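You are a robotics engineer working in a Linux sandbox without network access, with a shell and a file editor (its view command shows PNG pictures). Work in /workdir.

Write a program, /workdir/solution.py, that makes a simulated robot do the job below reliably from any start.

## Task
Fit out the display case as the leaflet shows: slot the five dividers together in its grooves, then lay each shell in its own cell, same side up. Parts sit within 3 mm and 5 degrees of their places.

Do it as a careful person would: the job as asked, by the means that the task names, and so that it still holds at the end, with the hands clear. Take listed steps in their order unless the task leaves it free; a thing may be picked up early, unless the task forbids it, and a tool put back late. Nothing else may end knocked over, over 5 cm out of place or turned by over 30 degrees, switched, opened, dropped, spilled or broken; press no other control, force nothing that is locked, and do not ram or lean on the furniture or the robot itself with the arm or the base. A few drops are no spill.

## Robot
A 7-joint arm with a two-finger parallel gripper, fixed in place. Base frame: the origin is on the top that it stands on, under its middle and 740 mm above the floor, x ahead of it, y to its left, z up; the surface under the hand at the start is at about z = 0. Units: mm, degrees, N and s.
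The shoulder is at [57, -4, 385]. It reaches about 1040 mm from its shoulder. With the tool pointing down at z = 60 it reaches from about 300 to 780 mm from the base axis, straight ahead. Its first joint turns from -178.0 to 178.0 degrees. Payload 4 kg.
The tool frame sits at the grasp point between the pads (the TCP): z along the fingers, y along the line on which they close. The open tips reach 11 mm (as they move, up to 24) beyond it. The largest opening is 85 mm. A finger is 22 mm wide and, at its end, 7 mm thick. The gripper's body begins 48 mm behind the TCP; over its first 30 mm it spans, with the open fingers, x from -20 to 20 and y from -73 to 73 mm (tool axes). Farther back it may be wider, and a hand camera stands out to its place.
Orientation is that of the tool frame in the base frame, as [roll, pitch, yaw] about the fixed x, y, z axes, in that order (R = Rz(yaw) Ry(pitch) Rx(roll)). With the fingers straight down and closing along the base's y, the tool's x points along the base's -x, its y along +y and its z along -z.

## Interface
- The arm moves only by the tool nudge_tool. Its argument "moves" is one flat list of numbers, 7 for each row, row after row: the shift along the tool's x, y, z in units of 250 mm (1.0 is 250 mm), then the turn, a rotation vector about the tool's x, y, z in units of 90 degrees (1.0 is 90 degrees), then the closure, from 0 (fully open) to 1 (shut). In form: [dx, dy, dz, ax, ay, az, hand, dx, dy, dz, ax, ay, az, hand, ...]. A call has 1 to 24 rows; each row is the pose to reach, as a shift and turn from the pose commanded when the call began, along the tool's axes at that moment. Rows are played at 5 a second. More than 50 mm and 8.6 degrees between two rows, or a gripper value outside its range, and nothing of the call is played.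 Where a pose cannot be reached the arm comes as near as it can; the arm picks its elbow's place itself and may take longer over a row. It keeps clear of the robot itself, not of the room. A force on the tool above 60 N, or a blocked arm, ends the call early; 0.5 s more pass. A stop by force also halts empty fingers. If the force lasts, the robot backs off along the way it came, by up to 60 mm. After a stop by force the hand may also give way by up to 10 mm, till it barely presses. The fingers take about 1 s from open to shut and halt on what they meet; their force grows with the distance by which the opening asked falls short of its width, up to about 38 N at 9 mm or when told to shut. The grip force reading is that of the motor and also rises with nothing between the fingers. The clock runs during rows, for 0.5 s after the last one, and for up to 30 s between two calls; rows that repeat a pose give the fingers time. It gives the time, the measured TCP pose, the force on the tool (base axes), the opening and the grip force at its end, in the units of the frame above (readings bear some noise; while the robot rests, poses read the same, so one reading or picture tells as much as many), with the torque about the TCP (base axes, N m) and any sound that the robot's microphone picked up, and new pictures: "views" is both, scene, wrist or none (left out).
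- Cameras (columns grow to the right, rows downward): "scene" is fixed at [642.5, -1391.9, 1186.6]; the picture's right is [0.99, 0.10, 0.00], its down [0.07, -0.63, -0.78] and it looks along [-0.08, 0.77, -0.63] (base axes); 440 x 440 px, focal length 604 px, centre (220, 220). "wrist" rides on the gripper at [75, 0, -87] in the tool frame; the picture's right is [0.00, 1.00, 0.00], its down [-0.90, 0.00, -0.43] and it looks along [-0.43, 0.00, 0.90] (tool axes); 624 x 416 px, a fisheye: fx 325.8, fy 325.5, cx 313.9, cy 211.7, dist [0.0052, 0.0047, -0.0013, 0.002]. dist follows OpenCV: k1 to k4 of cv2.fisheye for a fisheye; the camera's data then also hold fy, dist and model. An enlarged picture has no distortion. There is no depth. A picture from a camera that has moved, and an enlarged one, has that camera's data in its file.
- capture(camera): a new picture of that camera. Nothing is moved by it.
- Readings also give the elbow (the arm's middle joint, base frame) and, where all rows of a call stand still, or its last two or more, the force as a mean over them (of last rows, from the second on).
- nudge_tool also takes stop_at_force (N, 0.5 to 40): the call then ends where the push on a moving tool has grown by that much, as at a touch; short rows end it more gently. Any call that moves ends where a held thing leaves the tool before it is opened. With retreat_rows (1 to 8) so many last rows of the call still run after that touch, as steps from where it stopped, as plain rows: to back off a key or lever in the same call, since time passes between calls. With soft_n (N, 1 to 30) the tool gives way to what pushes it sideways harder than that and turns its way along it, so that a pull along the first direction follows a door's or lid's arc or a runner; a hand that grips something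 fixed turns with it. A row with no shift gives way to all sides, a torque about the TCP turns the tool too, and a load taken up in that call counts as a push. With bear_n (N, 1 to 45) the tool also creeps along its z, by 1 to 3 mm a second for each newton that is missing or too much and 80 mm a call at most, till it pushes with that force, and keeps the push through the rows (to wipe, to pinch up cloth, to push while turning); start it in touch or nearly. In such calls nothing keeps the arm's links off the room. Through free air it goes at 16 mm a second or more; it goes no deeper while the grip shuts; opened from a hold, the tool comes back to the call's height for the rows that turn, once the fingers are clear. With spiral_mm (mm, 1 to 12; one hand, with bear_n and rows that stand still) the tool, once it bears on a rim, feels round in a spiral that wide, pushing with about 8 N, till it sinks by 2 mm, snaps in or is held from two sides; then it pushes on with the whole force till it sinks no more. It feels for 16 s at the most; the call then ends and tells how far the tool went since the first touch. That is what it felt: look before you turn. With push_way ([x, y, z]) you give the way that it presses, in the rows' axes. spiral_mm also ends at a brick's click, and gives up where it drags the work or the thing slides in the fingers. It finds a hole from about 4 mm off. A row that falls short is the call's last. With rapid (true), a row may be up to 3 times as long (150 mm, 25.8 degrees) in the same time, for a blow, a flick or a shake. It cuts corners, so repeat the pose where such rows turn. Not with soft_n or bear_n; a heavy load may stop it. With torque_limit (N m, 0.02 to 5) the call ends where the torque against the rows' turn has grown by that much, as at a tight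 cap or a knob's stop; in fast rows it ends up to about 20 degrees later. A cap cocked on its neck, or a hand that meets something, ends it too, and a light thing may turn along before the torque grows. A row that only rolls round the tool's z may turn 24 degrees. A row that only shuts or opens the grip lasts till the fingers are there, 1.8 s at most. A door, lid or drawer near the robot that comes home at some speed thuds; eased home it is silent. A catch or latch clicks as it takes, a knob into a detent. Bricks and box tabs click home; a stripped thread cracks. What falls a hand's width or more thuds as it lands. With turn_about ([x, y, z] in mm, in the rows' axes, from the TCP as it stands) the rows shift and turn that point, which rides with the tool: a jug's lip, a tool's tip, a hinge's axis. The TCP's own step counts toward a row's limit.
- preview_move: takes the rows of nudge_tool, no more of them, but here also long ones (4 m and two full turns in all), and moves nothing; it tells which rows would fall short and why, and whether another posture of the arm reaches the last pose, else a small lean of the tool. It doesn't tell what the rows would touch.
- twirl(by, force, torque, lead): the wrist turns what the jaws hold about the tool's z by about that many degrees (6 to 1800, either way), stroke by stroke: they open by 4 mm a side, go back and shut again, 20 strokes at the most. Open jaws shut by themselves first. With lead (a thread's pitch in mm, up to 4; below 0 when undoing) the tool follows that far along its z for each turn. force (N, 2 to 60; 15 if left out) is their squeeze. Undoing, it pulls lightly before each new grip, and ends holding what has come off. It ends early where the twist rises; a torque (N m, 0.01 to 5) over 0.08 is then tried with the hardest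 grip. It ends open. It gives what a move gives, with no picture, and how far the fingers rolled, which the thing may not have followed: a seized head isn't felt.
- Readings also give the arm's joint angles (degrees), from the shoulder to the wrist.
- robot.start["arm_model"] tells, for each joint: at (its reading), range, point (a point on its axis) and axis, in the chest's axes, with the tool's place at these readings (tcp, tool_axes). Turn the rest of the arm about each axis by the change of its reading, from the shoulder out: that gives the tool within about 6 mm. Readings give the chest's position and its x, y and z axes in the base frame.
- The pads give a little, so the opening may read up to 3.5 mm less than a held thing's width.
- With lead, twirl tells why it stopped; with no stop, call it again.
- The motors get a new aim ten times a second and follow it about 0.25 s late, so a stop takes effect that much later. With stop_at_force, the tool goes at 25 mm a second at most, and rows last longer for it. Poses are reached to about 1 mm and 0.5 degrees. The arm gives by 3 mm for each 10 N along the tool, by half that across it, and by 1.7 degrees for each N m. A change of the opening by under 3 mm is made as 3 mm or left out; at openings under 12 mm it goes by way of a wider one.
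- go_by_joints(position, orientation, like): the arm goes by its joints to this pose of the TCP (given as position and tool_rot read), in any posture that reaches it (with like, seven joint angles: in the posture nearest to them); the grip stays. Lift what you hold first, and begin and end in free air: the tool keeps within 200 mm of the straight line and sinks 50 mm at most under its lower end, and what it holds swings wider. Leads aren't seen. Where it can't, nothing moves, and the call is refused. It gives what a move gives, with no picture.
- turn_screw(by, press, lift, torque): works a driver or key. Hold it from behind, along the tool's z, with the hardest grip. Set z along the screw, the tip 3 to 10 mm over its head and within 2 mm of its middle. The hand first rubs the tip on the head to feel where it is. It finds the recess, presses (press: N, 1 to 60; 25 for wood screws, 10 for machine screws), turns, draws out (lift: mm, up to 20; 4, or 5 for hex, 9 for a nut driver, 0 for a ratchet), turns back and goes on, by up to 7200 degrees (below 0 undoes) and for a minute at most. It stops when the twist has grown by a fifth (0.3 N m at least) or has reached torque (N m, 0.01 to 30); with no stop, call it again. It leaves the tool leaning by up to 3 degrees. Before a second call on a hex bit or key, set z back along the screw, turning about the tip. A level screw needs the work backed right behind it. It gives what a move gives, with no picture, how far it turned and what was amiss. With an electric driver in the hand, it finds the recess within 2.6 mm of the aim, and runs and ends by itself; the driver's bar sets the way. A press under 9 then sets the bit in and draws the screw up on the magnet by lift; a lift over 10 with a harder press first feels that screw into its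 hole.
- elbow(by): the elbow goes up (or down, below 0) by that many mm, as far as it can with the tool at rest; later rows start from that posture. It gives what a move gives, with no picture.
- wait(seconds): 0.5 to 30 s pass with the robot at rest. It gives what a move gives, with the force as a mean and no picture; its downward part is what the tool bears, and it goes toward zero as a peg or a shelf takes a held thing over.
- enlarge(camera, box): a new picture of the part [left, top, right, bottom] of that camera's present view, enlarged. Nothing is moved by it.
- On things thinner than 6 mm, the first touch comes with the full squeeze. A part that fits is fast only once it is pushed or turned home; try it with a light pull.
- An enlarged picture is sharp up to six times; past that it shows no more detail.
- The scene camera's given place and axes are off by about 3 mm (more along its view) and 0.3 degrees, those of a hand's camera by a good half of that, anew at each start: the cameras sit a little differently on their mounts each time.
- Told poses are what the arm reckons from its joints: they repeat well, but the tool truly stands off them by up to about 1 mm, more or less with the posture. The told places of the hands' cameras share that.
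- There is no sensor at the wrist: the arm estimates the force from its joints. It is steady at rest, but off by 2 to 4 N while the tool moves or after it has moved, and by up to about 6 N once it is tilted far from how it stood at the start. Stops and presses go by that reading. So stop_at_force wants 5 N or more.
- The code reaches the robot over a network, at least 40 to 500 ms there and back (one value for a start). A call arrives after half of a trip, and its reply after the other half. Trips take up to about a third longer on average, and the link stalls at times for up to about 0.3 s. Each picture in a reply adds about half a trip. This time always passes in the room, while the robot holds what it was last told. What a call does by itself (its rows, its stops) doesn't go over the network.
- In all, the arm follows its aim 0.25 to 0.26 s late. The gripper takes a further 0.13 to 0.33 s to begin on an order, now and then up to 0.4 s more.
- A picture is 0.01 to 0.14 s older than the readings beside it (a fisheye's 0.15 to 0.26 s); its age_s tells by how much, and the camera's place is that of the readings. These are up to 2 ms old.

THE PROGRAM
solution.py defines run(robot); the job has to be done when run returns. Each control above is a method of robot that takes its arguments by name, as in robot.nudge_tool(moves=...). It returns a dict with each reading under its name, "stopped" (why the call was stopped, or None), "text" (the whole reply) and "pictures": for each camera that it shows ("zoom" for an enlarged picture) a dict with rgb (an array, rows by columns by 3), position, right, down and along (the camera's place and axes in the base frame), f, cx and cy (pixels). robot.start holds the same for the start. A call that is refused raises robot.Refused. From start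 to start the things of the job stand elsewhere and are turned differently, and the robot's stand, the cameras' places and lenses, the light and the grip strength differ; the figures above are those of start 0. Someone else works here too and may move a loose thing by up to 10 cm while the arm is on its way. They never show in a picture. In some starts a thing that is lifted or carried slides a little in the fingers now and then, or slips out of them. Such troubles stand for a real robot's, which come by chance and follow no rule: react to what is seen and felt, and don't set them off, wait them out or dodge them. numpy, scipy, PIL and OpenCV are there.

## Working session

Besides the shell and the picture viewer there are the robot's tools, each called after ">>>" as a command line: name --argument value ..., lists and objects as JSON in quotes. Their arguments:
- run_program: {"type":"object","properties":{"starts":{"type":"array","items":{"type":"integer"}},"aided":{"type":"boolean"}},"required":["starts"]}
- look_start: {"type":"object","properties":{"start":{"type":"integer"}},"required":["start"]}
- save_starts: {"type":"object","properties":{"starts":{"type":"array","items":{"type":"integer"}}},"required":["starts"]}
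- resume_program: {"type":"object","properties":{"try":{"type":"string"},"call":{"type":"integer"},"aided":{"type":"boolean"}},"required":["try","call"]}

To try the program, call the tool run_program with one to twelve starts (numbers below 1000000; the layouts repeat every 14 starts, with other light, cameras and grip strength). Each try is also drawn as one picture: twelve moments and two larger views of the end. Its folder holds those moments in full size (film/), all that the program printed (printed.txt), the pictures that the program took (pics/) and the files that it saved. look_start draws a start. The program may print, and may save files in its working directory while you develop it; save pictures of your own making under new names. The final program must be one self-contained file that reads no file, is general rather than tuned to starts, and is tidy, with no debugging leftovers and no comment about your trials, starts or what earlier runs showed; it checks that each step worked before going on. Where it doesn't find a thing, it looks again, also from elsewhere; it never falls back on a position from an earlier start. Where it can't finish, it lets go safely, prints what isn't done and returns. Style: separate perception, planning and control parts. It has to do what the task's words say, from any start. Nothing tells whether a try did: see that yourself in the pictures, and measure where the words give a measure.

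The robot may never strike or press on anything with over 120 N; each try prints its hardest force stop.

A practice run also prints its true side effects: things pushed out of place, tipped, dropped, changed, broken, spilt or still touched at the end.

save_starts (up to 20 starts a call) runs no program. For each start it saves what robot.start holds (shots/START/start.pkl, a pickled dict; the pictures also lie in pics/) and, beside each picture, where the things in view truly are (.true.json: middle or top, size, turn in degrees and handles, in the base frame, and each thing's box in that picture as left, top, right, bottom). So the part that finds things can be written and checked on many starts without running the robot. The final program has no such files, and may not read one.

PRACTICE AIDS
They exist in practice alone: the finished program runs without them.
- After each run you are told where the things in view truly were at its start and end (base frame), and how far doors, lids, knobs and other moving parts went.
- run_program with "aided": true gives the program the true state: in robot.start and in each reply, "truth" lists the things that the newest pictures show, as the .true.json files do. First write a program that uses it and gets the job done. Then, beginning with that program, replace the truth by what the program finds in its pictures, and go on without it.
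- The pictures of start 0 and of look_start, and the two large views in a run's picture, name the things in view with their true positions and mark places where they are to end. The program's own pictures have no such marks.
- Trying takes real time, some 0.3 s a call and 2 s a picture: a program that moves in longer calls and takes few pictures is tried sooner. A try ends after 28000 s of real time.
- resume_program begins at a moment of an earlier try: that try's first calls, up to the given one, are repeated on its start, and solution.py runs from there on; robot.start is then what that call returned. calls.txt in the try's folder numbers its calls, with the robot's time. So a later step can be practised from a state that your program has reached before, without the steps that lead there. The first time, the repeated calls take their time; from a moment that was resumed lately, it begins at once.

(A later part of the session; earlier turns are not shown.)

```bash
cd /workdir; cat src/22_coarse.py src/24_edges.py src/26_divider.py
```

```text
# ---------------------------------------------------------------------------------------------
# Perception: finding the case, the rack, the tray and the leaflet
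# ---------------------------------------------------------------------------------------------

# Tones against those of the table's felt.
DARK_WOOD, LIGHT_WOOD = (0.55, -0.25, 0.15), (0.40, -0.30, 0.70)
LINING, RACK_BASE, TRAY_BASE = (0.20, 0.03, 0.65), (0.35, -0.05, -0.40), (0.17, 0.13, 0.22)
PAPER = (0.20, 0.05, 0.90)
TONE_WEIGHTS = np.array([1.0, 0.7, 0.3], np.float32)


@dataclass(frozen=True)
class Fixture:
    """How a thing looks from above: rectangles (u, v, size along u, size along v, tones)."""
    name: str
    height: float
    period: float
    patches: tuple

    def painted(self, pitch):
        half = [round((max(abs(p[i]) + p[i + 2] / 2 for p in self.patches) + 10.0) / pitch) for i in (0, 1)]
        u, v = np.meshgrid(*[np.arange(-n, n + 1) * pitch for n in half])
        picture = np.zeros(u.shape + (3,), np.float32)
        for mid_u, mid_v, size_u, size_v, tone in self.patches:
            cover = (np.clip((size_u / 2 - np.abs(u - mid_u)) / pitch + 0.5, 0, 1)
                     * np.clip((size_v / 2 - np.abs(v - mid_v)) / pitch + 0.5, 0, 1))[..., None]
            picture += (cover * (tone - picture)).astype(np.float32)
        return picture


CASE = Fixture("case", 20.0, 360.0, (
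    (0, 0, 2 * CASE_OUTSIDE[0], 2 * CASE_OUTSIDE[1], DARK_WOOD),
    (0, FRONT_PANEL[1] + 6, 2 * FRONT_PANEL[0], 12, DARK_WOOD),
    (0, 0, 2 * CASE_INSIDE[0], 2 * CASE_INSIDE[1], LINING)))
RACK = Fixture("rack", 15.0, 180.0, (
    (0, 0, *RACK_SIZE, LIGHT_WOOD),
    (0, 0, RACK_SIZE[0] - 10, RACK_SIZE[1] - 10, RACK_BASE),
    *((0, offset, length, 8, LIGHT_WOOD) for offset, length in RACK_SLOTS)))
TRAY = Fixture("tray", 10.0, 180.0, (
    (0, 0, *TRAY_SIZE, LIGHT_WOOD),
    (0, 0, TRAY_SIZE[0] - 10, TRAY_SIZE[1] - 10, TRAY_BASE)))


def felt_tones(picture, valid):
    """Tones of the felt: the greener half of what is seen."""
    seen = picture[valid]
    return np.median(seen[seen[:, 0] <= np.median(seen[:, 0])], axis=0)


def match_fixture(view, fixture, centre, span, yaws, pitch):
    """Best match of the fixture within `span` of `centre`: its correlation and its frame."""
    model = cv2.GaussianBlur(fixture.painted(pitch), (0, 0), 1.0) * TONE_WEIGHTS
    half_model = np.array(model.shape[1::-1]) // 2
    radius = span + np.hypot(*half_model) * pitch
    points, colours, valid = view.plan(Pose([*centre[:2], fixture.height]), (radius, radius), pitch)
    if valid.sum() < 100:
        return 0.0, Pose.flat(*centre[:2], 0.0)
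    picture = tones(colours)
    picture = np.clip(picture - felt_tones(picture, valid), -1.0, 1.0) * valid[..., None]
    picture = cv2.GaussianBlur(picture.astype(np.float32), (0, 0), 1.0) * TONE_WEIGHTS
    middle, size = picture.shape[0] // 2, 2 * (half_model + int(span / pitch)) + 1
    best = (-1.0, None)
    for yaw in yaws:
        spin = turn("z", yaw)[:2, :2]
        warp = np.column_stack([spin, middle - spin @ (size // 2)])
        turned = cv2.warpAffine(picture, warp, tuple(map(int, size)), flags=cv2.INTER_LINEAR | cv2.WARP_INVERSE_MAP)
        _, score, _, place = cv2.minMaxLoc(cv2.matchTemplate(turned, model, cv2.TM_CCOEFF_NORMED))
        if score > best[0]:
            at = centre[:2] + spin @ (place + half_model - size // 2) * pitch
            best = (score, Pose.flat(*at, yaw))
    return best


def find_fixture(view, fixture, centre, span):
    """Searches coarsely over all turns, then finely about the best one and its reverse."""
    _, rough = match_fixture(view, fixture, np.asarray(centre), span, np.arange(0.0, 180.0, 4.0), 6.0)
    yaws = [rough.yaw + flip + d for flip in np.arange(0.0, fixture.period, 180.0) for d in np.arange(-4.0, 4.1)]
    return match_fixture(view, fixture, rough.at, 20.0, yaws, 2.0)



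def find_leaflet(view, case, felt):
    """The leaflet's frame: on its foot edge, with y pointing into it. Unseen, it counts as close behind the case."""
    points, colours, valid = view.plan(case * Pose([0.0, 250.0, 0.0]), (400.0, 140.0), 2.0)
    paper = valid & np.all(np.abs(tones(colours) - felt - PAPER) < (0.17, 0.17, 0.45), axis=-1)
    paper = cv2.morphologyEx(paper.astype(np.uint8), cv2.MORPH_OPEN, np.ones((3, 3)))
    count, labels, stats, _ = cv2.connectedComponentsWithStats(paper)
    foot = Pose([0.0, 145.0, 0.0])
    if count > 1:
        sheet = case.local(points[labels == 1 + stats[1:, cv2.CC_STAT_AREA].argmax()])[:, :2].astype(np.float32)
        corners = cv2.approxPolyDP(cv2.convexHull(sheet), 6.0, True)[:, 0]
        sides = np.roll(corners, -1, axis=0) - corners
        front = sides[:, 0].argmax()
        if sides[front, 0] > 250.0:
            foot = Pose.flat(*corners[front], bearing(sides[front]))
    return case * foot * Pose(np.zeros(3), turn("x", -LEAFLET_LEAN))

# ---------------------------------------------------------------------------------------------
# Perception: fitting edges
# ---------------------------------------------------------------------------------------------

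LEAVING_DARK_WOOD = (-1.0, 1.0, 0.0)
LEAVING_LIGHT_WOOD = (-1.0, -0.3, 1.0)
ANY_CHANGE_OF_TONE = (0.0, 0.0, 0.0)
MOUNT_SPREAD = np.array([1.7, 1.7, 2.5, 0.2, 0.2, 0.2])


def edge(start, end, normal, contrast, spacing=6.0):
    """Rows of samples along a level edge: point, normal, colour weights and half a sample's length."""
    start, end = np.array(start, float), np.array(end, float)
    length = np.linalg.norm(end - start)
    count = max(1, round(length / spacing))
    points = start + (np.arange(count)[:, None] + 0.5) / count * (end - start)
    return np.hstack([points, np.tile([*normal, 0.0, *contrast, 0.4 * length / count], (count, 1))])


def vertex(before, peak, after):
    """Where the parabola through three samples peaks, in steps from the middle one."""
    return 0.5 * (after - before) / np.maximum(2 * peak - before - after, 1e-6)


class Trace:
    """Where a view shows the edge samples of a thing expected at `frame`."""

    def __init__(self, view, frame, samples, reach, held=False):
        points, normals = frame.world(samples[:, :3]), samples[:, 3:6] @ frame.axes.T
        margin = min(reach, 3.0) * normals
        seen = view.sees(points + margin, held) & view.sees(points - margin, held)
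        self.view, self.sought = view, samples[seen]
        self.samples, self.rays, self.pixel = np.zeros((0, 10)), np.zeros((0, 3)), np.zeros(0)
        if seen.any():
            self._search(frame, points[seen], normals[seen], reach)

    def _search(self, frame, points, normals, reach):
        pixel = self.view.footprint(points)
        step = max(np.median(pixel) / 2, 0.1)
        count = int(reach / step) + 1
        across = np.arange(-count - 6, count + 7) * step
        along = np.cross(frame.axes[:, 2], normals) * self.sought[:, 9:]
        lines = points[:, None] + across[:, None] * normals[:, None]
        colours = np.mean([self.view.sample(lines + t * along[:, None]) for t in np.linspace(-1, 1, 7)], axis=0)
        change, shading = (gaussian_filter1d(values, 2.0, axis=1, order=1)[:, 6:-6]
                           for values in (colours, tones(colours) * (200.0, 200.0, 60.0)))
        slope = np.where(self.sought[:, None, 6:9].any(axis=-1),
                         np.einsum("nkc,nc->nk", change, self.sought[:, 6:9]), np.linalg.norm(shading, axis=-1))
        rows, best = np.arange(len(points)), slope[:, 1:-1].argmax(1) + 1
        before, peak, after = (slope[rows, best + d] for d in (-1, 0, 1))
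        clear = (peak > 0.6) & (peak >= before) & (peak >= after)
        offset = (best - count + vertex(before, peak, after)) * step
        found = points + offset[:, None] * normals
        self.samples, self.pixel = self.sought[clear], np.maximum(pixel[clear], 0.25)
        self.rays = self.view.camera.local(found[clear])

    def misfit(self, frame, camera=None):
        """Distance of each traced point from its edge, in pixels, were the thing at `frame`."""
        camera = frame.inverse() * (camera or self.view.camera)
        rays = self.rays @ camera.axes.T
        hits = camera.at + rays * ((self.samples[:, 2] - camera.at[2]) / rays[:, 2])[:, None]
        return np.sum((hits - self.samples[:, :3]) * self.samples[:, 3:6], axis=1) / self.pixel

    def support(self, frame, pixels=1.5):
        """Share of the visible samples that agree with `frame`."""
        return np.sum(np.abs(self.misfit(frame)) < pixels) / max(len(self.sought), 1)


def solve(misfit, spread, start=None):
    """Robust least squares for parameters that scatter about zero by `spread`."""
    spread = np.asarray(spread, float)
    values = np.zeros(len(spread)) if start is None else np.array(start, float)
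    for _ in range(10):
        errors = misfit(values)
        if len(errors) == 0:
            break
        slopes = np.column_stack([(misfit(values + 1e-3 * unit) - errors) / 1e-3 for unit in np.eye(len(values))])
        weights = 1.0 / (1.0 + (errors / max(1.0, 3.0 * np.median(np.abs(errors)))) ** 2) ** 2
        normal = slopes.T @ (slopes * weights[:, None]) + np.diag(spread ** -2)
        values -= np.linalg.solve(normal, slopes.T @ (weights * errors) + values / spread ** 2)
    return values


def case_edges(eye):
    """Outlines of the case's walls as a camera at `eye` (case frame) sees them."""
    (in_u, in_v), (out_u, out_v) = CASE_INSIDE, CASE_OUTSIDE
    rows = []
    for side in (-1, 1):
        z = CASE_RIM if side * eye[0] < out_u else 0.0
        rows.append(edge((side * out_u, -95, z), (side * out_u, 95, z), (side, 0), LEAVING_DARK_WOOD))
        z = FLOOR if side * eye[0] < in_u else CASE_RIM
        rows.append(edge((side * in_u, -80, z), (side * in_u, 80, z), (-side, 0), LEAVING_DARK_WOOD))
        z = FLOOR if side * eye[1] < in_v else CASE_RIM
        rows.append(edge((-110, side * in_v, z), (110, side * in_v, z), (0, -side), LEAVING_DARK_WOOD))
    z = CASE_RIM if eye[1] < out_v else 0.0
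    rows.append(edge((-125, out_v, z), (125, out_v, z), (0, 1), LEAVING_DARK_WOOD))
    _, front, top = FRONT_PANEL
    z = top if eye[1] > front else 0.0
    rows.append(edge((-125, front, z), (125, front, z), (0, -1), LEAVING_DARK_WOOD))
    return np.vstack(rows)


def rack_edges(eye):
    """Outlines of the rack's rim as a camera at `eye` (rack frame) sees them."""
    rows = []
    for out, across in (([1, 0], [0, 1]), ([-1, 0], [0, 1]), ([0, 1], [1, 0]), ([0, -1], [1, 0])):
        out, half = np.array(out), np.multiply(across, RACK_SIZE) / 2 - np.multiply(across, 10.0)
        outer = out * RACK_SIZE / 2
        inner = outer - RIM_WIDTH * out
        z = RIM_TOP if (eye[:2] - outer) @ out < 0 else 0.0
        rows.append(edge((*(outer - half), z), (*(outer + half), z), out, LEAVING_LIGHT_WOOD))
        z = FLOOR if (eye[:2] - inner) @ out < 0 else RIM_TOP
        rows.append(edge((*(inner - half), z), (*(inner + half), z), -out, LEAVING_LIGHT_WOOD))
    return np.vstack(rows)


def fit_edges(view, frame, edges, doubt, held=False):
    """Refines the frame of the case or the rack, which may be off by `doubt`; gives it and its support."""
    samples, values = edges(frame.local(view.camera.at)), np.zeros(3)
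    for reach in [r for r in (12.0, 6.0, 3.0) if r <= 3.0 * doubt] + [1.5, 1.5]:
        trace = Trace(view, frame * Pose.flat(*values), samples, reach, held)
        values = solve(lambda v: trace.misfit(frame * Pose.flat(*v)), [doubt, doubt, doubt / 2], values)
    frame = frame * Pose.flat(*values)
    return frame, trace.support(frame) * min(1.0, len(trace.sought) / 60)


def fit_mount(views, case):
    """How the hand camera sits on its mount, from views of the case under different headings.

    Gives the mount, the case's frame and the support in the view that agrees least.
    """
    def cameras(values):
        slips = values[9:].reshape(-1, 3)
        return [view.remounted(values[3:9]).camera.shifted(slip) for view, slip in zip(views, slips)]

    def misfits(values):
        frame = case * Pose.flat(*values[:3])
        return [trace.misfit(frame, camera) for trace, camera in zip(traces, cameras(values))]

    spread = np.concatenate([[5.0, 5.0, 2.0], MOUNT_SPREAD, np.full(3 * len(views), 0.3)])
    values = np.zeros(len(spread))
    for reach in (9.0, 4.0, 2.0):
        frame = case * Pose.flat(*values[:3])
        traces = [Trace(view.remounted(values[3:9]), frame, case_edges(frame.local(view.camera.at)), reach)
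                  for view in views]
        values = solve(lambda v: np.concatenate(misfits(v)), spread, values)
    support = min(np.sum(np.abs(errors) < 1.5) / max(len(trace.sought), 1)
                  for trace, errors in zip(traces, misfits(values)))
    print('mount', values.round(2).tolist(), round(support, 2))  #D
    return values[3:9], case * Pose.flat(*values[:3]), support


# ---------------------------------------------------------------------------------------------
# Perception: dividers (frame: origin in the middle of the top face, x along it)
# ---------------------------------------------------------------------------------------------

def divider_sides(length, eye):
    """Outlines of a standing divider as a camera at `eye` (its own frame) sees them."""
    rows, half = [], length / 2 - 2.0
    for sign in (-1, 1):
        side = sign * DIVIDER_THICKNESS / 2
        z = 0.0 if sign * (eye[1] - side) < 0 else -DIVIDER_HEIGHT
        rows.append(edge((-half, side, z), (half, side, z), (0, sign), LEAVING_LIGHT_WOOD, 4.0))
    return np.vstack(rows)


def fit_divider(view, divider, length, doubt):
    """Refines a divider's frame sideways and in yaw; gives the frame and its support."""
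    values = np.zeros(2)
    for reach in [r for r in (12.0, 4.0) if r <= 3.0 * doubt] + [1.5, 1.0]:
        frame = divider * Pose.flat(0, *values)
        trace = Trace(view, frame, divider_sides(length, frame.local(view.camera.at)), reach)
        values = solve(lambda v: trace.misfit(divider * Pose.flat(0, *v)), [doubt, doubt / 2], values)
    divider = divider * Pose.flat(0, *values)
    return divider, trace.support(divider) * min(1.0, len(trace.sought) / 20)


def end_offset(view, divider, length, reach):
    """How far along itself the divider lies from its frame, by its -x end; None if that is not seen.

    The end is where the picture brightens on the divider's line but not beside it.
    """
    step = 0.25
    offsets = np.arange(-reach, reach, step)
    x, y = np.meshgrid(offsets - length / 2, [-1.0, 0.0, 1.0, -4.5, 4.5])
    points = divider.world(np.dstack([x, y, np.zeros_like(x)]))
    rise = gaussian_filter1d(view.sample(points)[..., 1], 1.6, axis=1, order=1)
    on_line, beside = rise[:3].mean(0), rise[3:].mean(0)
    before, peak, after = on_line[:-2], on_line[1:-1], on_line[2:]
    strength = (peak - beside[1:-1].clip(0.0)) * ((peak >= before) & (peak >= after) & view.sees(points[1, 1:-1]))
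    best = strength.argmax()
    return float(offsets[best + 1] + step * vertex(before, peak, after)[best]) if strength[best] > 2.5 else None
```

```bash
cd /workdir; cat src/28_shell.py src/40_plan.py src/50_arm.py
```

```text
# ---------------------------------------------------------------------------------------------
# Perception: shells
# ---------------------------------------------------------------------------------------------

SHELL_RADIUS = 25.0
FAINT_EDGE = 0.08
FAINT_DETAIL = 0.08
SHELL_TONE_SPREAD = np.array([0.16, 0.18, 0.45], np.float32)


def likeness(picture, tone):
    return np.exp(-0.5 * np.sum(((picture - tone) / SHELL_TONE_SPREAD) ** 2, axis=-1))


def shell_cues(colours, shell, felt, pitch):
    """Per pixel: the direction of its edge, as a doubled angle, and its likeness to the shell."""
    smooth = cv2.GaussianBlur(np.sqrt(colours + 4.0), (0, 0), 0.8)
    along_v, along_u = np.gradient(smooth, axis=(0, 1))
    uu, vv, uv = (along_u ** 2).sum(-1), (along_v ** 2).sum(-1), (along_u * along_v).sum(-1)
    edges = np.dstack([uu - vv, 2 * uv]) / (uu + vv + FAINT_EDGE)[..., None]
    detail = np.abs(smooth - cv2.GaussianBlur(smooth, (0, 0), 1.8 / pitch)).mean(-1)
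    plain = np.clip(1.5 - cv2.GaussianBlur(detail, (0, 0), 1.5 / pitch) / FAINT_DETAIL, 0.0, 1.0)
    picture = tones(colours) - felt
    return edges, likeness(picture, shell.tones) * (1.0 - plain * likeness(picture, TRAY_BASE) ** 0.25)


def shell_patterns(shell, yaw, pitch):
    """Weights that average the cues over the outline and over the inside of a shell at this turn."""
    half = round(SHELL_RADIUS / pitch)
    points, normals = ((part @ turn("z", yaw).T)[:, :2] for part in shell.outline)
    edges = np.zeros((2 * half + 1, 2 * half + 1, 2), np.float32)
    columns, rows = np.round(points / pitch + half).astype(int).T
    np.add.at(edges, (rows, columns), np.column_stack([normals ** 2 @ [1, -1], 2 * normals.prod(axis=1)]))
    core = np.round((points - 1.5 * normals) / pitch + half).astype(np.int32)
    inside = cv2.fillPoly(np.zeros(edges.shape[:2], np.float32), [core], 1.0)
    return edges / len(points), inside / inside.sum()


def match_shell(view, shell, felt, centre, span, yaw_step, pitch):
    """Places within `span` of `centre`, how well the shell matches at each (1 at best), and at what turn."""
    points, colours, valid = view.plan(Pose([*centre[:2], shell.level]), [span + SHELL_RADIUS] * 2, pitch)
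    edges, colour = shell_cues(colours, shell, felt, pitch)
    cues = (edges * valid[..., None]).astype(np.float32), (colour * valid).astype(np.float32)
    yaws, scores = np.arange(0.0, shell.period, yaw_step), []
    for yaw in yaws:
        outline, inside = (cv2.matchTemplate(cue, pattern, cv2.TM_CCORR)
                           for cue, pattern in zip(cues, shell_patterns(shell, yaw, pitch)))
        scores.append((0.2 + 0.8 * outline) * inside)
    half = round(SHELL_RADIUS / pitch)
    return points[half:-half, half:-half], np.max(scores, axis=0), yaws[np.argmax(scores, axis=0)]


def best_match(points, scores, yaws):
    best = np.unravel_index(scores.argmax(), scores.shape)
    return float(scores[best]), Pose(points[best], turn("z", yaws[best]))


def find_shells(view, felt, centre, span, leaflet, avoid):
    """Score and rough frame of each shell: the clearest first, none on another, on the leaflet or near `avoid`."""
    matches = {shell: match_shell(view, shell, felt, centre, span, 9.0, 1.0) for shell in SHELLS}
    places = matches[SHELLS[0]][0]
    free = (leaflet.local(places)[..., 1] < 0.0) & (cKDTree(avoid[:, :2]).query(places[..., :2])[0] > 8.0)
    found = {}
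    while matches:
        bests = {shell: best_match(points, scores * free, yaws) for shell, (points, scores, yaws) in matches.items()}
        shell = max(bests, key=lambda each: bests[each][0])
        found[shell] = bests[shell]
        free &= np.linalg.norm((places - found[shell][1].at)[..., :2], axis=-1) > 17.0
        del matches[shell]
    return found


def fit_shell(view, shell, felt, centre):
    """The shell's frame from an enlarged picture; None if it doesn't lie there as in the leaflet."""
    score, frame = best_match(*match_shell(view, shell, felt, centre, 9.0, 3.0, 0.4))
    points, normals = shell.outline
    samples = np.hstack([points, normals, np.tile([*ANY_CHANGE_OF_TONE, 0.3], (len(points), 1))])
    values = np.zeros(3)
    for reach in (1.2, 0.8, 0.8):
        trace = Trace(view, frame * Pose.flat(*values), samples, reach)
        values = solve(lambda v: trace.misfit(frame * Pose.flat(*v)), [1.0, 1.0, 15.0], values)
    frame = frame * Pose.flat(*values)
    print('   fit', shell.name, frame.at[:2].round(1), round(frame.yaw, 1), round(score, 2), round(trace.support(frame, 2.0), 2))  #D
    return frame if score > 0.25 and trace.support(frame, 2.0) > 0.72 else None


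# ---------------------------------------------------------------------------------------------
# Planning: views and dividers
# ---------------------------------------------------------------------------------------------

FIRST_JOINT_AXIS = np.array([60.0, 0.0, 0.0])
SHOULDER = np.array([60.0, 0.0, 385.0])
WRIST = np.array([0.0, 0.0, -309.5])  # in tool axes
LONGEST_STRETCH = 712.0
EASY_RADIUS = 500.0
PLATE_CORNER = np.array([120.0, 220.0])  # the robot's mounting plate, which may overhang the rack

# Heights of a divider's lower edge above the floor.
ABOVE_CROSSINGS, ABOVE_CLIPS, ABOVE_ALL = 13.0, 28.0, 80.0


@dataclass(frozen=True)
class Divider:
    """A divider's slot in the rack and its seat in the case."""
    name: str
    length: float
    slot: float
    seat: Pose

    @property
    def hover(self):
        """Height above the seat at which it just clears the walls, and the long dividers if it is short."""
        return (CASE_RIM if self.length == LONG else DIVIDER_TOP) - FLOOR + 3.0


DIVIDERS = (
    Divider("back long divider", LONG, 40.0, Pose.flat(0.0, CELL_PITCH / 2, 0.0, DIVIDER_TOP)),
    Divider("front long divider", LONG, -40.0, Pose.flat(0.0, -CELL_PITCH / 2, 0.0, DIVIDER_TOP)),
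    Divider("left short divider", SHORT, 80.0, Pose.flat(-CELL_PITCH, 0.0, 90.0, DIVIDER_TOP)),
    Divider("middle short divider", SHORT, 0.0, Pose.flat(0.0, 0.0, 90.0, DIVIDER_TOP)),
    Divider("right short divider", SHORT, -80.0, Pose.flat(CELL_PITCH, 0.0, 90.0, DIVIDER_TOP)))

CROSSINGS = tuple(np.array([u * CELL_PITCH, v * CELL_PITCH / 2, DIVIDER_TOP])
                  for u, v in ((-1, 1), (-1, -1), (0, -1), (0, 1), (1, 1), (1, -1)))

# A strip of the rack's floor that is free once the first divider is out; a divider stands there for a new grip.
REGRIP_PLACE = Pose([0.0, 55.0, DIVIDER_TOP])

# Grips as (place along the divider, lean). With a fitting grip the camera sees the divider's end.
FITTING_GRIPS = {LONG: ((-35.0, 15.0), (-35.0, 20.0), (-25.0, 25.0)), SHORT: ((-5.0, 12.0), (-5.0, 20.0))}
FETCHING_GRIPS = ((0.0, 20.0), (0.0, 30.0), (30.0, 25.0), (52.0, 20.0), (60.0, 25.0), (70.0, 30.0), (78.0, 30.0),
                  (78.0, 35.0))


def camera_over(point, height, heading, lean=CAMERA_PITCH):
    hand = Pose.hand([0.0, 0.0, 0.0], heading, lean)
    return hand.shifted(np.array([point[0], point[1], height]) - hand.world(CAMERA_OFFSET))


def fingertips_at(point, heading, lean, opening):
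    """The hand with the lowest corners of its fingertips at the height of `point`, about that point."""
    middle = point + PAD_WIDTH / 2 * abs(np.sin(np.radians(lean))) * UP
    return Pose.hand(middle, heading, lean) * Pose([0.0, 0.0, -tip_depth(opening)])


def viewpoints(point, height, case):
    """Hand poses with the camera straight above `point` and the hand away from the leaflet, easy ones first."""
    poses = [camera_over(point, height, case.yaw + heading, 10.0) for heading in (-90, -50, -130, -10, -170)]
    return sorted(poses, key=lambda pose: abs(np.hypot(*(pose.at - FIRST_JOINT_AXIS)[:2]) - EASY_RADIUS))


def divider_grip(frame, place, lean):
    """Away from the middle the fingers stay above the rack's clips."""
    depth = 16.0 if abs(place) < 40.0 else 13.0
    return fingertips_at(frame.world([place, 0.0, -depth]), frame.yaw, lean, DIVIDER_THICKNESS)


def sidestep(frame, length):
    """The shortest level shift that takes a divider well out from under the robot's mounting plate."""
    points = frame.world(segment((-length / 2, 0.0, 0.0), (length / 2, 0.0, 0.0)))
    shifts = (size * direction(angle) for size in np.arange(0.0, 400.0, 5.0) for angle in (0.0, 45.0, 90.0))
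    return next(shift for shift in shifts if np.all(np.any(np.abs(points + shift)[:, :2] > PLATE_CORNER + 35.0, axis=1)))


def way_down(frame, length, grip):
    """Hand poses from high above a standing divider down to the grip; backward, they lift it out."""
    hand, aside = divider_grip(frame, *grip), sidestep(frame, length)
    return [hand.shifted(aside).raised(ABOVE_ALL), hand.shifted(aside).raised(ABOVE_CLIPS + 6.0),
            hand.raised(ABOVE_CLIPS), hand]


def centred_in_jaws(hold):
    """A divider's frame in the hand once the jaws have pressed it into their middle plane."""
    along = hold.axes[:, 0] * [1, 0, 1]
    along /= np.linalg.norm(along)
    return Pose(hold.at * [1, 0, 1], np.column_stack([along, [0, 1, 0], np.cross(along, [0, 1, 0])]))


def misalignment(frame, seat, length):
    """A divider's error along its seat, across it, and by its turn at the ends."""
    error = seat.inverse() * frame
    return np.abs([error.at[0], error.at[1], np.radians(error.yaw) * length / 2])


# ---------------------------------------------------------------------------------------------
# Planning: shells
# ---------------------------------------------------------------------------------------------

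FINGERTIP_HEIGHT = FLOOR + 2.5
SHELL_LEANS = (0.0, 10.0, 18.0, 26.0)

# Balls that enclose the hand and the wrist, in tool axes: x, y, z and radius.
HAND_BALLS = np.array([[*CAMERA_OFFSET, 40.0], [0.0, 50.0, -60.0, 30.0], [0.0, -50.0, -60.0, 30.0],
                       [0.0, 0.0, -150.0, 55.0], [0.0, 0.0, -300.0, 70.0]])


@dataclass(frozen=True)
class ShellGrip:
    """The hand's pose in the shell's frame, and the shell's width between the jaws."""
    hand: Pose
    width: float


def border(low, high, z):
    corners = [(low[0], low[1], z), (high[0], low[1], z), (high[0], high[1], z), (low[0], high[1], z)]
    return np.vstack([segment(corners[i - 1], corners[i]) for i in range(4)])


def fixture_obstacles(case, rack, tray):
    """Points along the upper edges of the case's walls and dividers and of the two rims."""
    inside, outside, half = np.array(CASE_INSIDE), np.array(CASE_OUTSIDE), DIVIDER_THICKNESS / 2
    width, front, top = FRONT_PANEL
    parts = [border(-inside, inside, CASE_RIM), border(-outside, outside, CASE_RIM),
             border((-width, front), (width, -outside[1]), top)]
    parts += [divider.seat.world(border((-divider.length / 2, -half), (divider.length / 2, half), 0.0))
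              for divider in DIVIDERS]
    rims = [frame.world(border(-np.array(size) / 2, np.array(size) / 2, RIM_TOP))
            for frame, size in ((rack, RACK_SIZE), (tray, TRAY_SIZE))]
    return np.vstack([case.world(np.vstack(parts)), *rims])


def finger_clearance(hand, opening, obstacles):
    """Least gap between the open fingers and the obstacle points that they reach below."""
    points = hand.local(obstacles)
    points = points[points[:, 2] < tip_depth(opening) + 1.0]
    beside = np.abs(points[:, 0]) - PAD_WIDTH / 2
    across = np.abs(np.abs(points[:, 1]) - (opening + FINGER_THICKNESS) / 2) - FINGER_THICKNESS / 2
    return np.min(np.maximum(beside, across), initial=20.0)


def room_to_open(hand, width, obstacles):
    """An opening that shares the room about a shell between both sides of the fingers; None if there is too little."""
    for gap in (8.0, 5.0, 3.5, 2.5, 1.5):
        if finger_clearance(hand, width + 2 * gap, obstacles) > 0.5 * gap:
            return width + 2 * gap
    return None


def shell_grip(shell, angle, heading, lean):
    """A grip that closes along `angle` in the shell's frame; `heading` is square to that."""
    points = shell.outline[0]
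    closing, along = direction(angle), direction(angle + 90.0)
    extent = points @ closing
    middle = closing * (extent.max() + extent.min()) / 2 + along * np.mean(points @ along)
    width = np.ptp(extent)
    return ShellGrip(fingertips_at(middle + (FINGERTIP_HEIGHT - shell.level) * UP, heading, lean, width), width)


def last_joint(hand):
    """Roughly the angle of the wrist's last joint."""
    return wrap(180.0 - bearing(hand.at - FIRST_JOINT_AXIS) + hand.heading)


def is_comfortable(hand):
    """True while the elbow stays bent, so that the hand follows its aim."""
    return np.linalg.norm(hand.world(WRIST) - SHOULDER) < LONGEST_STRETCH


def clear_of_leaflet(hand, leaflet):
    return np.all(leaflet.local(hand.world(HAND_BALLS[:, :3]))[:, 1] + HAND_BALLS[:, 3] < 0.0)


def shell_grips(shell, frame, goal, leaflet, obstacles):
    """Grips whose fingers fit both where the shell lies and where it is to go, the steadiest first."""
    for twist in sorted(np.arange(-84.0, 91.0, 6.0), key=abs):
        angle = shell.grip + twist
        for lean in SHELL_LEANS:
            grips = [shell_grip(shell, angle, angle + side, signed) for side in (-90.0, 90.0) for signed in {lean, -lean}]
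            for grip in sorted(grips, key=lambda g: max(abs(last_joint(end * g.hand)) for end in (frame, goal))):
                if all(is_comfortable(hand) and clear_of_leaflet(hand, leaflet) and room_to_open(hand, grip.width, obstacles)
                       for hand in (frame * grip.hand, goal * grip.hand)):
                    yield grip


# ---------------------------------------------------------------------------------------------
# Control: the arm
# ---------------------------------------------------------------------------------------------

ROWS_PER_CALL = 24
ROW_TURN = 8.0


class Failure(Exception):
    """A step did not work out."""


def between(start, goal, swing, stride):
    """Poses from `start` to `goal`, a row apart; the hand turns about the vertical by `swing`."""
    rest = Rotation.from_matrix(turn("z", -swing) @ goal.axes @ start.axes.T).as_rotvec(degrees=True)
    shift = goal.at - start.at
    count = max(1, int(np.ceil(max(np.linalg.norm(shift) / stride, np.hypot(swing, np.linalg.norm(rest)) / ROW_TURN))))
    return [Pose(start.at + t * shift,
                 turn("z", t * swing) @ Rotation.from_rotvec(t * rest, degrees=True).as_matrix() @ start.axes)
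            for t in np.arange(1, count + 1) / count]


class Arm:
    """Moves the hand through poses and takes pictures. `aim` is the commanded pose, `pose` the measured."""

    def __init__(self, robot):
        self.robot = robot
        self.mount = np.zeros(6)
        self._read(robot.start)
        self.aim = self.pose
        self.closure = float(np.clip(1.0 - self.opening / FULL_OPENING, 0.0, 1.0))

    def _read(self, reply):
        self.pose = Pose(reply["position"], turn("xyz", reply["tool_rot"]))
        self.opening = reply["gripper_width"]
        self.force = np.array(reply["wrist_force"], float)
        self.joints = np.array(reply["joint angles"], float)

    def _rows(self, poses):
        rows = []
        for pose in poses:
            step = self.aim.inverse() * pose
            rows += [*step.at / 250.0, *Rotation.from_matrix(step.axes).as_rotvec(degrees=True) / 90.0, self.closure]
        return [float(number) for number in rows]

    def follow(self, poses, **options):
        """Plays the poses as rows; False if a touch or the arm's reach ended them early."""
        for first in range(0, len(poses), ROWS_PER_CALL):
            part = poses[first:first + ROWS_PER_CALL]
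            reply = self.robot.nudge_tool(moves=self._rows(part), views="none", **options)
            self._read(reply)
            if reply["stopped"] or "out of reach" in reply["text"]:
                print('  STOP', (reply['stopped'] or 'REACH')[:110], self.pose.at, part[-1].at.round(1), self.joints)  #D
                self.aim = self.pose
                return False
            self.aim = part[-1]
        return True

    def line(self, goal, stride=45.0, **options):
        return self.follow(between(self.aim, goal, wrap(goal.heading - self.aim.heading), stride), **options)

    def route(self, goals, stride=45.0):
        """Poses through the goals. Wide turns are made upright, the way that keeps the last joint in range."""
        poses, last = [], self.aim
        wrist = self.joints[6] + self.joints[4] * np.cos(np.radians(self.joints[5]))
        for goal in goals:
            wrist -= wrap(bearing(goal.at - FIRST_JOINT_AXIS) - bearing(last.at - FIRST_JOINT_AXIS))
            swing = wrap(goal.heading - last.heading)
            if abs(wrist + swing) > 180.0 and abs(swing) > 20.0:
                swing -= 360.0 * np.sign(wrist + swing)
            if abs(swing) > 100.0:
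                first, second = (Pose.hand(last.at + t * (goal.at - last.at), last.heading + t * swing) for t in (0.2, 0.8))
                poses += between(last, first, 0.2 * swing, stride) + between(first, second, 0.6 * swing, stride)
                poses += between(second, goal, 0.2 * swing, stride)
            else:
                poses += between(last, goal, swing, stride)
            last, wrist = goal, wrist + swing
        return poses

    def can_reach(self, goals):
        poses = self.route(goals)
        every = int(np.ceil(len(poses) / ROWS_PER_CALL))
        try:
            reply = self.robot.preview_move(moves=self._rows(poses[::-1][::every][::-1]))
        except self.robot.Refused:
            return False
        return "every row is in reach" in reply["text"]

    def travel(self, goals, stride=45.0):
        """Goes through free air by way of the goals and comes to rest."""
        if not self.follow(self.route(goals, stride) + goals[-1:]):
            raise Failure("the arm stopped on its way")
        if np.linalg.norm(self.pose.at - self.aim.at) > 2.0:
            print('  resync', (self.pose.at - self.aim.at).round(1))  #D
            self.aim = self.pose

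    def travel_to_first(self, goals):
        """Goes to the first of the goals that is in reach."""
        for goal in goals:
            if self.can_reach([goal]):
                return self.travel([goal])
        raise Failure("no place to look from is in reach")

    def rise_to(self, height):
        if self.aim.at[2] < height - 1.0:
            self.line(self.aim.raised(height - self.aim.at[2]), 25.0)

    def feel_to(self, goal, force=8.0, stride=8.0):
        """Goes straight to the goal, slowly; False if it met something first."""
        start, way = self.aim.at, goal.at - self.aim.at
        if self.line(goal, stride, stop_at_force=force):
            return True
        on_line = start + way * ((self.pose.at - start) @ way) / max(way @ way, 1e-6)
        if np.linalg.norm(on_line - self.pose.at) < 3.0:
            self.aim = Pose(on_line, goal.axes)
        return False

    def lower_to(self, goal, near, force=8.0, stride=8.0):
        """Feels its way down; True if it ends within `near` of the goal.

        The force estimate wavers, so a stop higher up counts only when the next push gets no further.
        """
        last_stop = np.inf
        while not (self.feel_to(goal, force, stride) or self.pose.at[2] < goal.at[2] + near):
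            if self.pose.at[2] > last_stop - 1.5:
                return False
            last_stop = self.pose.at[2]
        return True

    def unfold_to(self, goal):
        """Goes to a goal high in free air by the joints, into a posture with the elbow up."""
        like = [bearing(goal.at - FIRST_JOINT_AXIS), 25.0, 0.0, 95.0, 0.0, 60.0, float(last_joint(goal))]
        orientation = Rotation.from_matrix(goal.axes).as_euler("xyz", degrees=True)
        try:
            self._read(self.robot.go_by_joints(position=goal.at.tolist(), orientation=orientation.tolist(), like=like))
        except self.robot.Refused as refusal:
            raise Failure("the arm can't get back above the case") from refusal
        self.aim = goal if np.linalg.norm(self.pose.at - goal.at) < 2.0 else self.pose

    def raise_elbow(self):
        try:
            self._read(self.robot.elbow(by=150.0))
        except self.robot.Refused:
            pass

    def open_to(self, opening):
        self.closure = float(np.clip(1.0 - opening / FULL_OPENING, 0.0, 1.0))
        self.follow([self.aim] * 3)

    def look(self):
        reply = self.robot.capture(camera="wrist")
        return View(reply["pictures"]["wrist"], self.pose, self.opening).remounted(self.mount)

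    def look_closer(self, view, point, radius):
        """An enlarged picture of what lies within `radius` of `point` in the present view."""
        middle, half = view.pixels(point), radius / view.footprint(point)
        size = np.array(view.rgb.shape[1::-1])
        box = np.concatenate([np.clip(middle - half, 0, size - 20), np.clip(middle + half, 20, size)])
        reply = self.robot.enlarge(camera="wrist", box=[int(side) for side in box])
        return View(reply["pictures"]["zoom"], self.pose, self.opening).remounted(self.mount)

    def look_from_room(self):
        return View(self.robot.capture(camera="scene")["pictures"]["scene"])
```

```bash
cd /workdir; cat src/60_bench.py src/70_dividers.py
```

```text
# ---------------------------------------------------------------------------------------------
# Control: keeping track of the case, the rack and the tray
# ---------------------------------------------------------------------------------------------

CLEAR_HEIGHT = 100.0
HUB_HEIGHT = 150.0
PARKING_HEIGHT = 320.0
OVERVIEW_HEIGHT = 470.0


class Bench:
    """Knows where the big things stand, and looks for them again when a picture disagrees."""

    def __init__(self, arm):
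        self.arm = arm
        self.case = self.rack = self.tray = self.leaflet = self.felt = None

    def survey(self):
        self.arm.rise_to(360.0)
        self.arm.open_to(FULL_OPENING)
        for _ in range(4):
            try:
                self._find_case_anywhere()
                self.overview(may_reverse=True)
                return self._calibrate()
            except Failure as failure:
                print(f"survey: {failure}")
                self.arm.rise_to(360.0)
        raise Failure("the case can't be made out")

    def _find_case_anywhere(self):
        """Looks with the scene camera, then with the hand camera all round the arm's front."""
        score, case = find_fixture(self.arm.look_from_room(), CASE, [300.0, 0.0], 650.0)
        for azimuth in (0.0, 45.0, 90.0, -45.0, -90.0):
            if score > 0.5:
                break
            middle = FIRST_JOINT_AXIS + 450.0 * direction(azimuth)
            self.arm.travel([camera_over(middle, OVERVIEW_HEIGHT + 50.0, azimuth + 180.0, 10.0)])
            score, case = find_fixture(self.arm.look(), CASE, middle, 350.0)
        if score <= 0.5:
            raise Failure("the case is nowhere to be seen")
        self.case = case

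    def overview(self, may_reverse=False):
        """Finds everything anew from high above the case."""
        arm = self.arm
        arm.rise_to(CLEAR_HEIGHT)
        set_back = -40.0 if arm.opening > 70.0 else -100.0
        hand = camera_over(self.case.world([0.0, set_back, 0.0]), OVERVIEW_HEIGHT, self.case.yaw - 90.0)
        if not arm.can_reach([hand]):
            self.park()
        arm.travel([hand])
        view = arm.look()
        score, case = find_fixture(view, CASE, self.case.at, 160.0)
        case, support = fit_edges(view, case if may_reverse else self._facing_as_case(case), case_edges, 4.0)
        if support < 0.5:
            print('overview failed', score, support)  #D
            raise Failure("the case is not where it was")
        self.case = case
        _, colours, valid = view.plan(case, (300.0, 300.0), 6.0)
        self.felt = felt_tones(tones(colours), valid)
        self.rack, self.tray = (self._facing_as_case(find_fixture(view, fixture, case.world([u, 0.0, 0.0]), 200.0)[1])
                                for fixture, u in ((RACK, -330.0), (TRAY, 330.0)))
        self.leaflet = find_leaflet(view, case, self.felt)
        print('overview', round(score, 2), round(support, 2), *[(*p.at[:2].round().tolist(), round(p.yaw, 1)) for p in (self.case, self.rack, self.tray, case.inverse() * self.leaflet)])  #D

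    def _facing_as_case(self, frame):
        return Pose.flat(*frame.at[:2], self.case.yaw + wrap(frame.yaw - self.case.yaw, 180.0))

    def _calibrate(self):
        """Finds the hand camera's mount from four views of the case."""
        views = []
        for heading, lean, height in ((90.0, 0.0, 170.0), (180.0, 0.0, 150.0), (-90.0, 0.0, 170.0), (-45.0, 25.0, 130.0)):
            self.arm.travel([Pose.hand(self.case.at + height * UP, self.case.yaw + heading, lean)])
            views.append(self.arm.look())
        mount, case, support = fit_mount(views, self.case)
        if support < 0.75:
            raise Failure("the views of the case disagree")
        self.arm.mount, self.case = mount, case

    def refit_case(self, view, doubt, held=False):
        """Brings the case's frame up to date; False if the case is not about where it was."""
        case, support = fit_edges(view, self.case, case_edges, doubt, held)
        print('   case', (self.case.inverse() * case).at[:2].round(2), round(wrap(case.yaw - self.case.yaw), 2), round(support, 2))  #D
        if support > 0.5:
            self.case = case
        return support > 0.5

    def refit_rack(self, view):
        """The same for the rack, whose rim is often partly hidden."""
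        rack, support = fit_edges(view, self.rack, rack_edges, 4.0)
        print('   rack', (self.rack.inverse() * rack).at[:2].round(2), round(wrap(rack.yaw - self.rack.yaw), 2), round(support, 2))  #D
        if support > 0.5:
            self.rack = rack
        return support > 0.3

    def go_to_hub(self, heading):
        """Brings the hand upright above the case, with the elbow up."""
        self.arm.rise_to(CLEAR_HEIGHT)
        hub = Pose.hand(self.case.at + HUB_HEIGHT * UP, heading)
        if not self.arm.can_reach([hub]):
            self.park()
        self.arm.travel([hub])
        self.arm.raise_elbow()

    def park(self):
        """Brings the hand high above the case and the arm into its plainest posture."""
        self.arm.rise_to(PARKING_HEIGHT)
        self.arm.unfold_to(Pose.hand(self.case.world([0.0, -40.0, PARKING_HEIGHT]), self.case.yaw - 90.0))
        print('   parked', self.arm.joints)  #D


# ---------------------------------------------------------------------------------------------
# Control: dividers
# ---------------------------------------------------------------------------------------------

DIVIDER_OPENING = 17.0


class DividerFitter:
    """Brings one divider from the rack into its grooves. `hold` is its frame in the hand while it is held."""

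    def __init__(self, bench, divider):
        self.bench, self.arm, self.divider = bench, bench.arm, divider
        self.place = Pose([0.0, divider.slot, DIVIDER_TOP])
        self.hold = None

    def fit(self):
        for _ in range(7):
            try:
                if self._holding():
                    self._stand_in_rack()
                elif not self._take():
                    self._stand_in_rack()
                else:
                    self._insert()
                    return True
            except Failure as failure:
                print(f"{self.divider.name}: {failure}")
        return False

    def _holding(self):
        if self.arm.opening < DIVIDER_THICKNESS / 2 or self.arm.closure < 1.0:
            self.hold = None
        return self.hold is not None

    def _seat(self):
        return self.bench.case * self.divider.seat

    def _choose_grip(self, frame):
        for grip in FITTING_GRIPS[self.divider.length] + FETCHING_GRIPS:
            if self.arm.can_reach(way_down(frame, self.divider.length, grip)):
                return grip
        raise Failure("it is out of reach")

    def _take(self):
        """Lifts the divider out of the rack; True if the grip will do for fitting it."""
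        arm, bench, length = self.arm, self.bench, self.divider.length
        bench.go_to_hub(bench.rack.yaw)
        arm.open_to(DIVIDER_OPENING)
        grip = self._choose_grip(bench.rack * self.place)
        print('DIVIDER', self.divider.name, grip, sidestep(bench.rack * self.place, length).round())  #D
        arm.travel(way_down(bench.rack * self.place, length, grip)[:1])
        view = arm.look()
        rack_seen = bench.refit_rack(view)
        frame, support = fit_divider(view, bench.rack * self.place, length, 2.0)
        way = way_down(frame, length, grip)
        if rack_seen and support > 0.5:
            arm.travel(way[1:3])
            frame, support = fit_divider(arm.look(), frame, length, 1.5)
            if support <= 0.5:
                arm.travel(way[1::-1])
        print('   seen', ((bench.rack * self.place).inverse() * frame).at.round(1), round(support, 2), arm.joints)  #D
        if not rack_seen or support <= 0.5:
            bench.go_to_hub(bench.rack.yaw)
            bench.overview()
            raise Failure("it is not where it was")
        way = way_down(frame, length, grip)
        arm.line(way[2])
        if arm.lower_to(way[3], 2.0):
            arm.open_to(0.0)
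            self.hold = centred_in_jaws(arm.pose.inverse() * frame)
        arm.travel(way[2:3], 10.0)
        arm.travel(way[1::-1], 25.0)
        if not self._holding():
            raise Failure("the fingers missed it")
        return grip in FITTING_GRIPS[length]

    def _stand_in_rack(self):
        """Stands the held divider on the rack's floor, where it can be gripped anew."""
        arm, bench = self.arm, self.bench
        arm.rise_to(CLEAR_HEIGHT + 20.0)
        above_case = Pose.flat(*bench.case.at[:2], bench.rack.yaw, DIVIDER_TOP + ABOVE_ALL) * self.hold.inverse()
        turn_first = [above_case] if abs(wrap(arm.aim.heading - above_case.heading)) > 40.0 else []
        arm.travel(turn_first + [(bench.rack * REGRIP_PLACE).raised(ABOVE_ALL) * self.hold.inverse()])
        if not bench.refit_rack(arm.look()):
            bench.overview()
            raise Failure("the rack is not where it was")
        hand = bench.rack * REGRIP_PLACE * self.hold.inverse()
        arm.travel([hand.raised(ABOVE_CLIPS + 10.0)])
        if not arm.lower_to(hand.raised(-3.0), 5.0, 14.0) and arm.pose.at[2] > hand.at[2] + 12.0:
            raise Failure("it met something above the rack")
        print('   stood', (arm.pose.at - hand.at).round(1), arm.force)  #D
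        arm.open_to(DIVIDER_OPENING)
        self.place, self.hold = REGRIP_PLACE, None
        arm.travel([arm.aim.raised(ABOVE_ALL)], 20.0)

    def _measure(self, doubt):
        """Measures the case and the held divider in one picture; False if the case has been moved."""
        view, length = self.arm.look(), self.divider.length
        if not self.bench.refit_case(view, doubt, held=True):
            return False
        frame, support = fit_divider(view, self.arm.pose * self.hold, length, 0.5)
        offset = end_offset(view, frame, length, 20.0)
        print('   held', ((self.arm.pose * self.hold).inverse() * frame).at.round(2), round(support, 2), offset)  #D
        if support < 0.7 or (offset is None and doubt < 1.0):
            raise Failure("it has shifted in the fingers")
        self.hold = self.arm.pose.inverse() * frame * Pose([offset or 0.0, 0.0, 0.0])
        return True

    def _hand_above_seat(self, height):
        return self._seat().raised(height) * self.hold.inverse()

    def _insert(self):
        arm, bench = self.arm, self.bench
        level = Pose.flat(*bench.case.at[:2], bench.rack.yaw, DIVIDER_TOP + ABOVE_ALL) * self.hold.inverse()
        arm.travel([level, self._hand_above_seat(ABOVE_ALL)])
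        for _ in range(3):
            if self._measure(2.0) and self._line_up():
                break
            bench.overview()
            arm.travel([self._hand_above_seat(ABOVE_ALL)])
        else:
            raise Failure("the case keeps moving")
        hand = arm.aim.raised(-self.divider.hover)
        if not (self._enter_grooves(hand) and self._press_home(hand)):
            arm.line(hand.raised(self.divider.hover + 10.0), 8.0)
            raise Failure("it didn't go into its grooves")
        arm.open_to(DIVIDER_OPENING - 2.0)
        self.hold = None
        arm.travel([hand.raised(ABOVE_ALL)], 20.0)

    def _enter_grooves(self, hand):
        """Lowers it to just above the crossings. An end that stays on a wall tips it in the fingers."""
        before = self.hold
        if not self.arm.lower_to(hand.raised(ABOVE_CROSSINGS), 2.0, stride=4.0):
            return False
        self.arm.follow([self.arm.aim])
        seen = self._measure(0.8)
        print('   entered', (before.inverse() * self.hold).at.round(2), self.arm.force)  #D
        return seen and abs((before.inverse() * self.hold).at[0]) < 1.0

    def _press_home(self, hand):
        """The crossings hold by friction: a short divider needs a firm push, and once caught it must not be lifted."""
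        arm = self.arm
        force, allowed = (10.0, 2.0) if self.divider.length == LONG else (20.0, ABOVE_CROSSINGS - 4.0)
        overshoot = 2.0 + 0.3 * force
        arm.lower_to(hand.raised(-overshoot), overshoot + 1.5, force, 4.0)
        height = self._seat().local((arm.pose * self.hold).at)[2]
        print('   DOWN', round(height, 1), misalignment(arm.pose * self.hold, self._seat(), self.divider.length).round(2), arm.force, arm.joints)  #D
        return height < allowed and self._holding()

    def _line_up(self):
        """Brings the divider just above its grooves and in line with them; False if the case has been moved."""
        arm, hover = self.arm, self.divider.hover
        arm.travel([self._hand_above_seat(hover + 15.0)])
        if not arm.lower_to(self._hand_above_seat(hover), 1.0):
            raise Failure("it met something above the case")
        for _ in range(6):
            self._settle()
            if not self._measure(0.8):
                return False
            along, across, ends = misalignment(arm.pose * self.hold, self._seat(), self.divider.length)
            print('   error', round(along, 2), round(across, 2), round(ends, 2))  #D
            if along < 0.45 and across + ends < 0.4:
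                break
        return True

    def _settle(self):
        """The joints come to rest a little off their aim, so step away and back until they rest well."""
        arm, seat = self.arm, self._seat()
        wanted = goal = self._hand_above_seat(self.divider.hover)
        for step in range(10):
            along, across, ends = misalignment(arm.pose * self.hold, seat, self.divider.length)
            if along < 0.35 and across + ends < 0.3:
                return
            if step > 0:
                goal = goal.shifted(0.3 * (wanted.at - arm.pose.at) * [1, 1, 0])
            if step > 0 and ends > 0.2:
                goal = goal.swung(0.3 * wrap(wanted.heading - arm.pose.heading), goal.at)
            size = (1.4 + 0.15 * step) * (-1) ** step
            away = goal.swung(size, goal.at) if ends > 0.2 else goal.shifted(seat.axes @ [size, 0.8 * size, 0.0])
            if not arm.follow([away, goal, goal]):
                raise Failure("the arm stopped above the case")


def press_crossings(bench):
    """Presses on every crossing with shut fingertips; False if one stays proud."""
    arm, flush = bench.arm, True
    bench.go_to_hub(bench.case.yaw - 90.0)
    if not bench.refit_case(arm.look(), 2.0):
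        bench.overview()
    arm.open_to(0.0)
    for crossing in CROSSINGS:
        hand = fingertips_at(bench.case.world(crossing), bench.case.yaw - 90.0, 0.0, 0.0)
        arm.travel([hand.raised(ABOVE_CROSSINGS + 2.0)])
        for force in (15.0, 40.0):
            arm.feel_to(hand.raised(-2.0 - 0.3 * force), force, 3.0)
            print('   pressed', (arm.pose.at - hand.at).round(1), arm.force)  #D
            if arm.pose.at[2] < hand.at[2] + 1.5:
                break
        else:
            flush = False
        arm.travel([hand.raised(ABOVE_CROSSINGS + 2.0)])
    return flush
```

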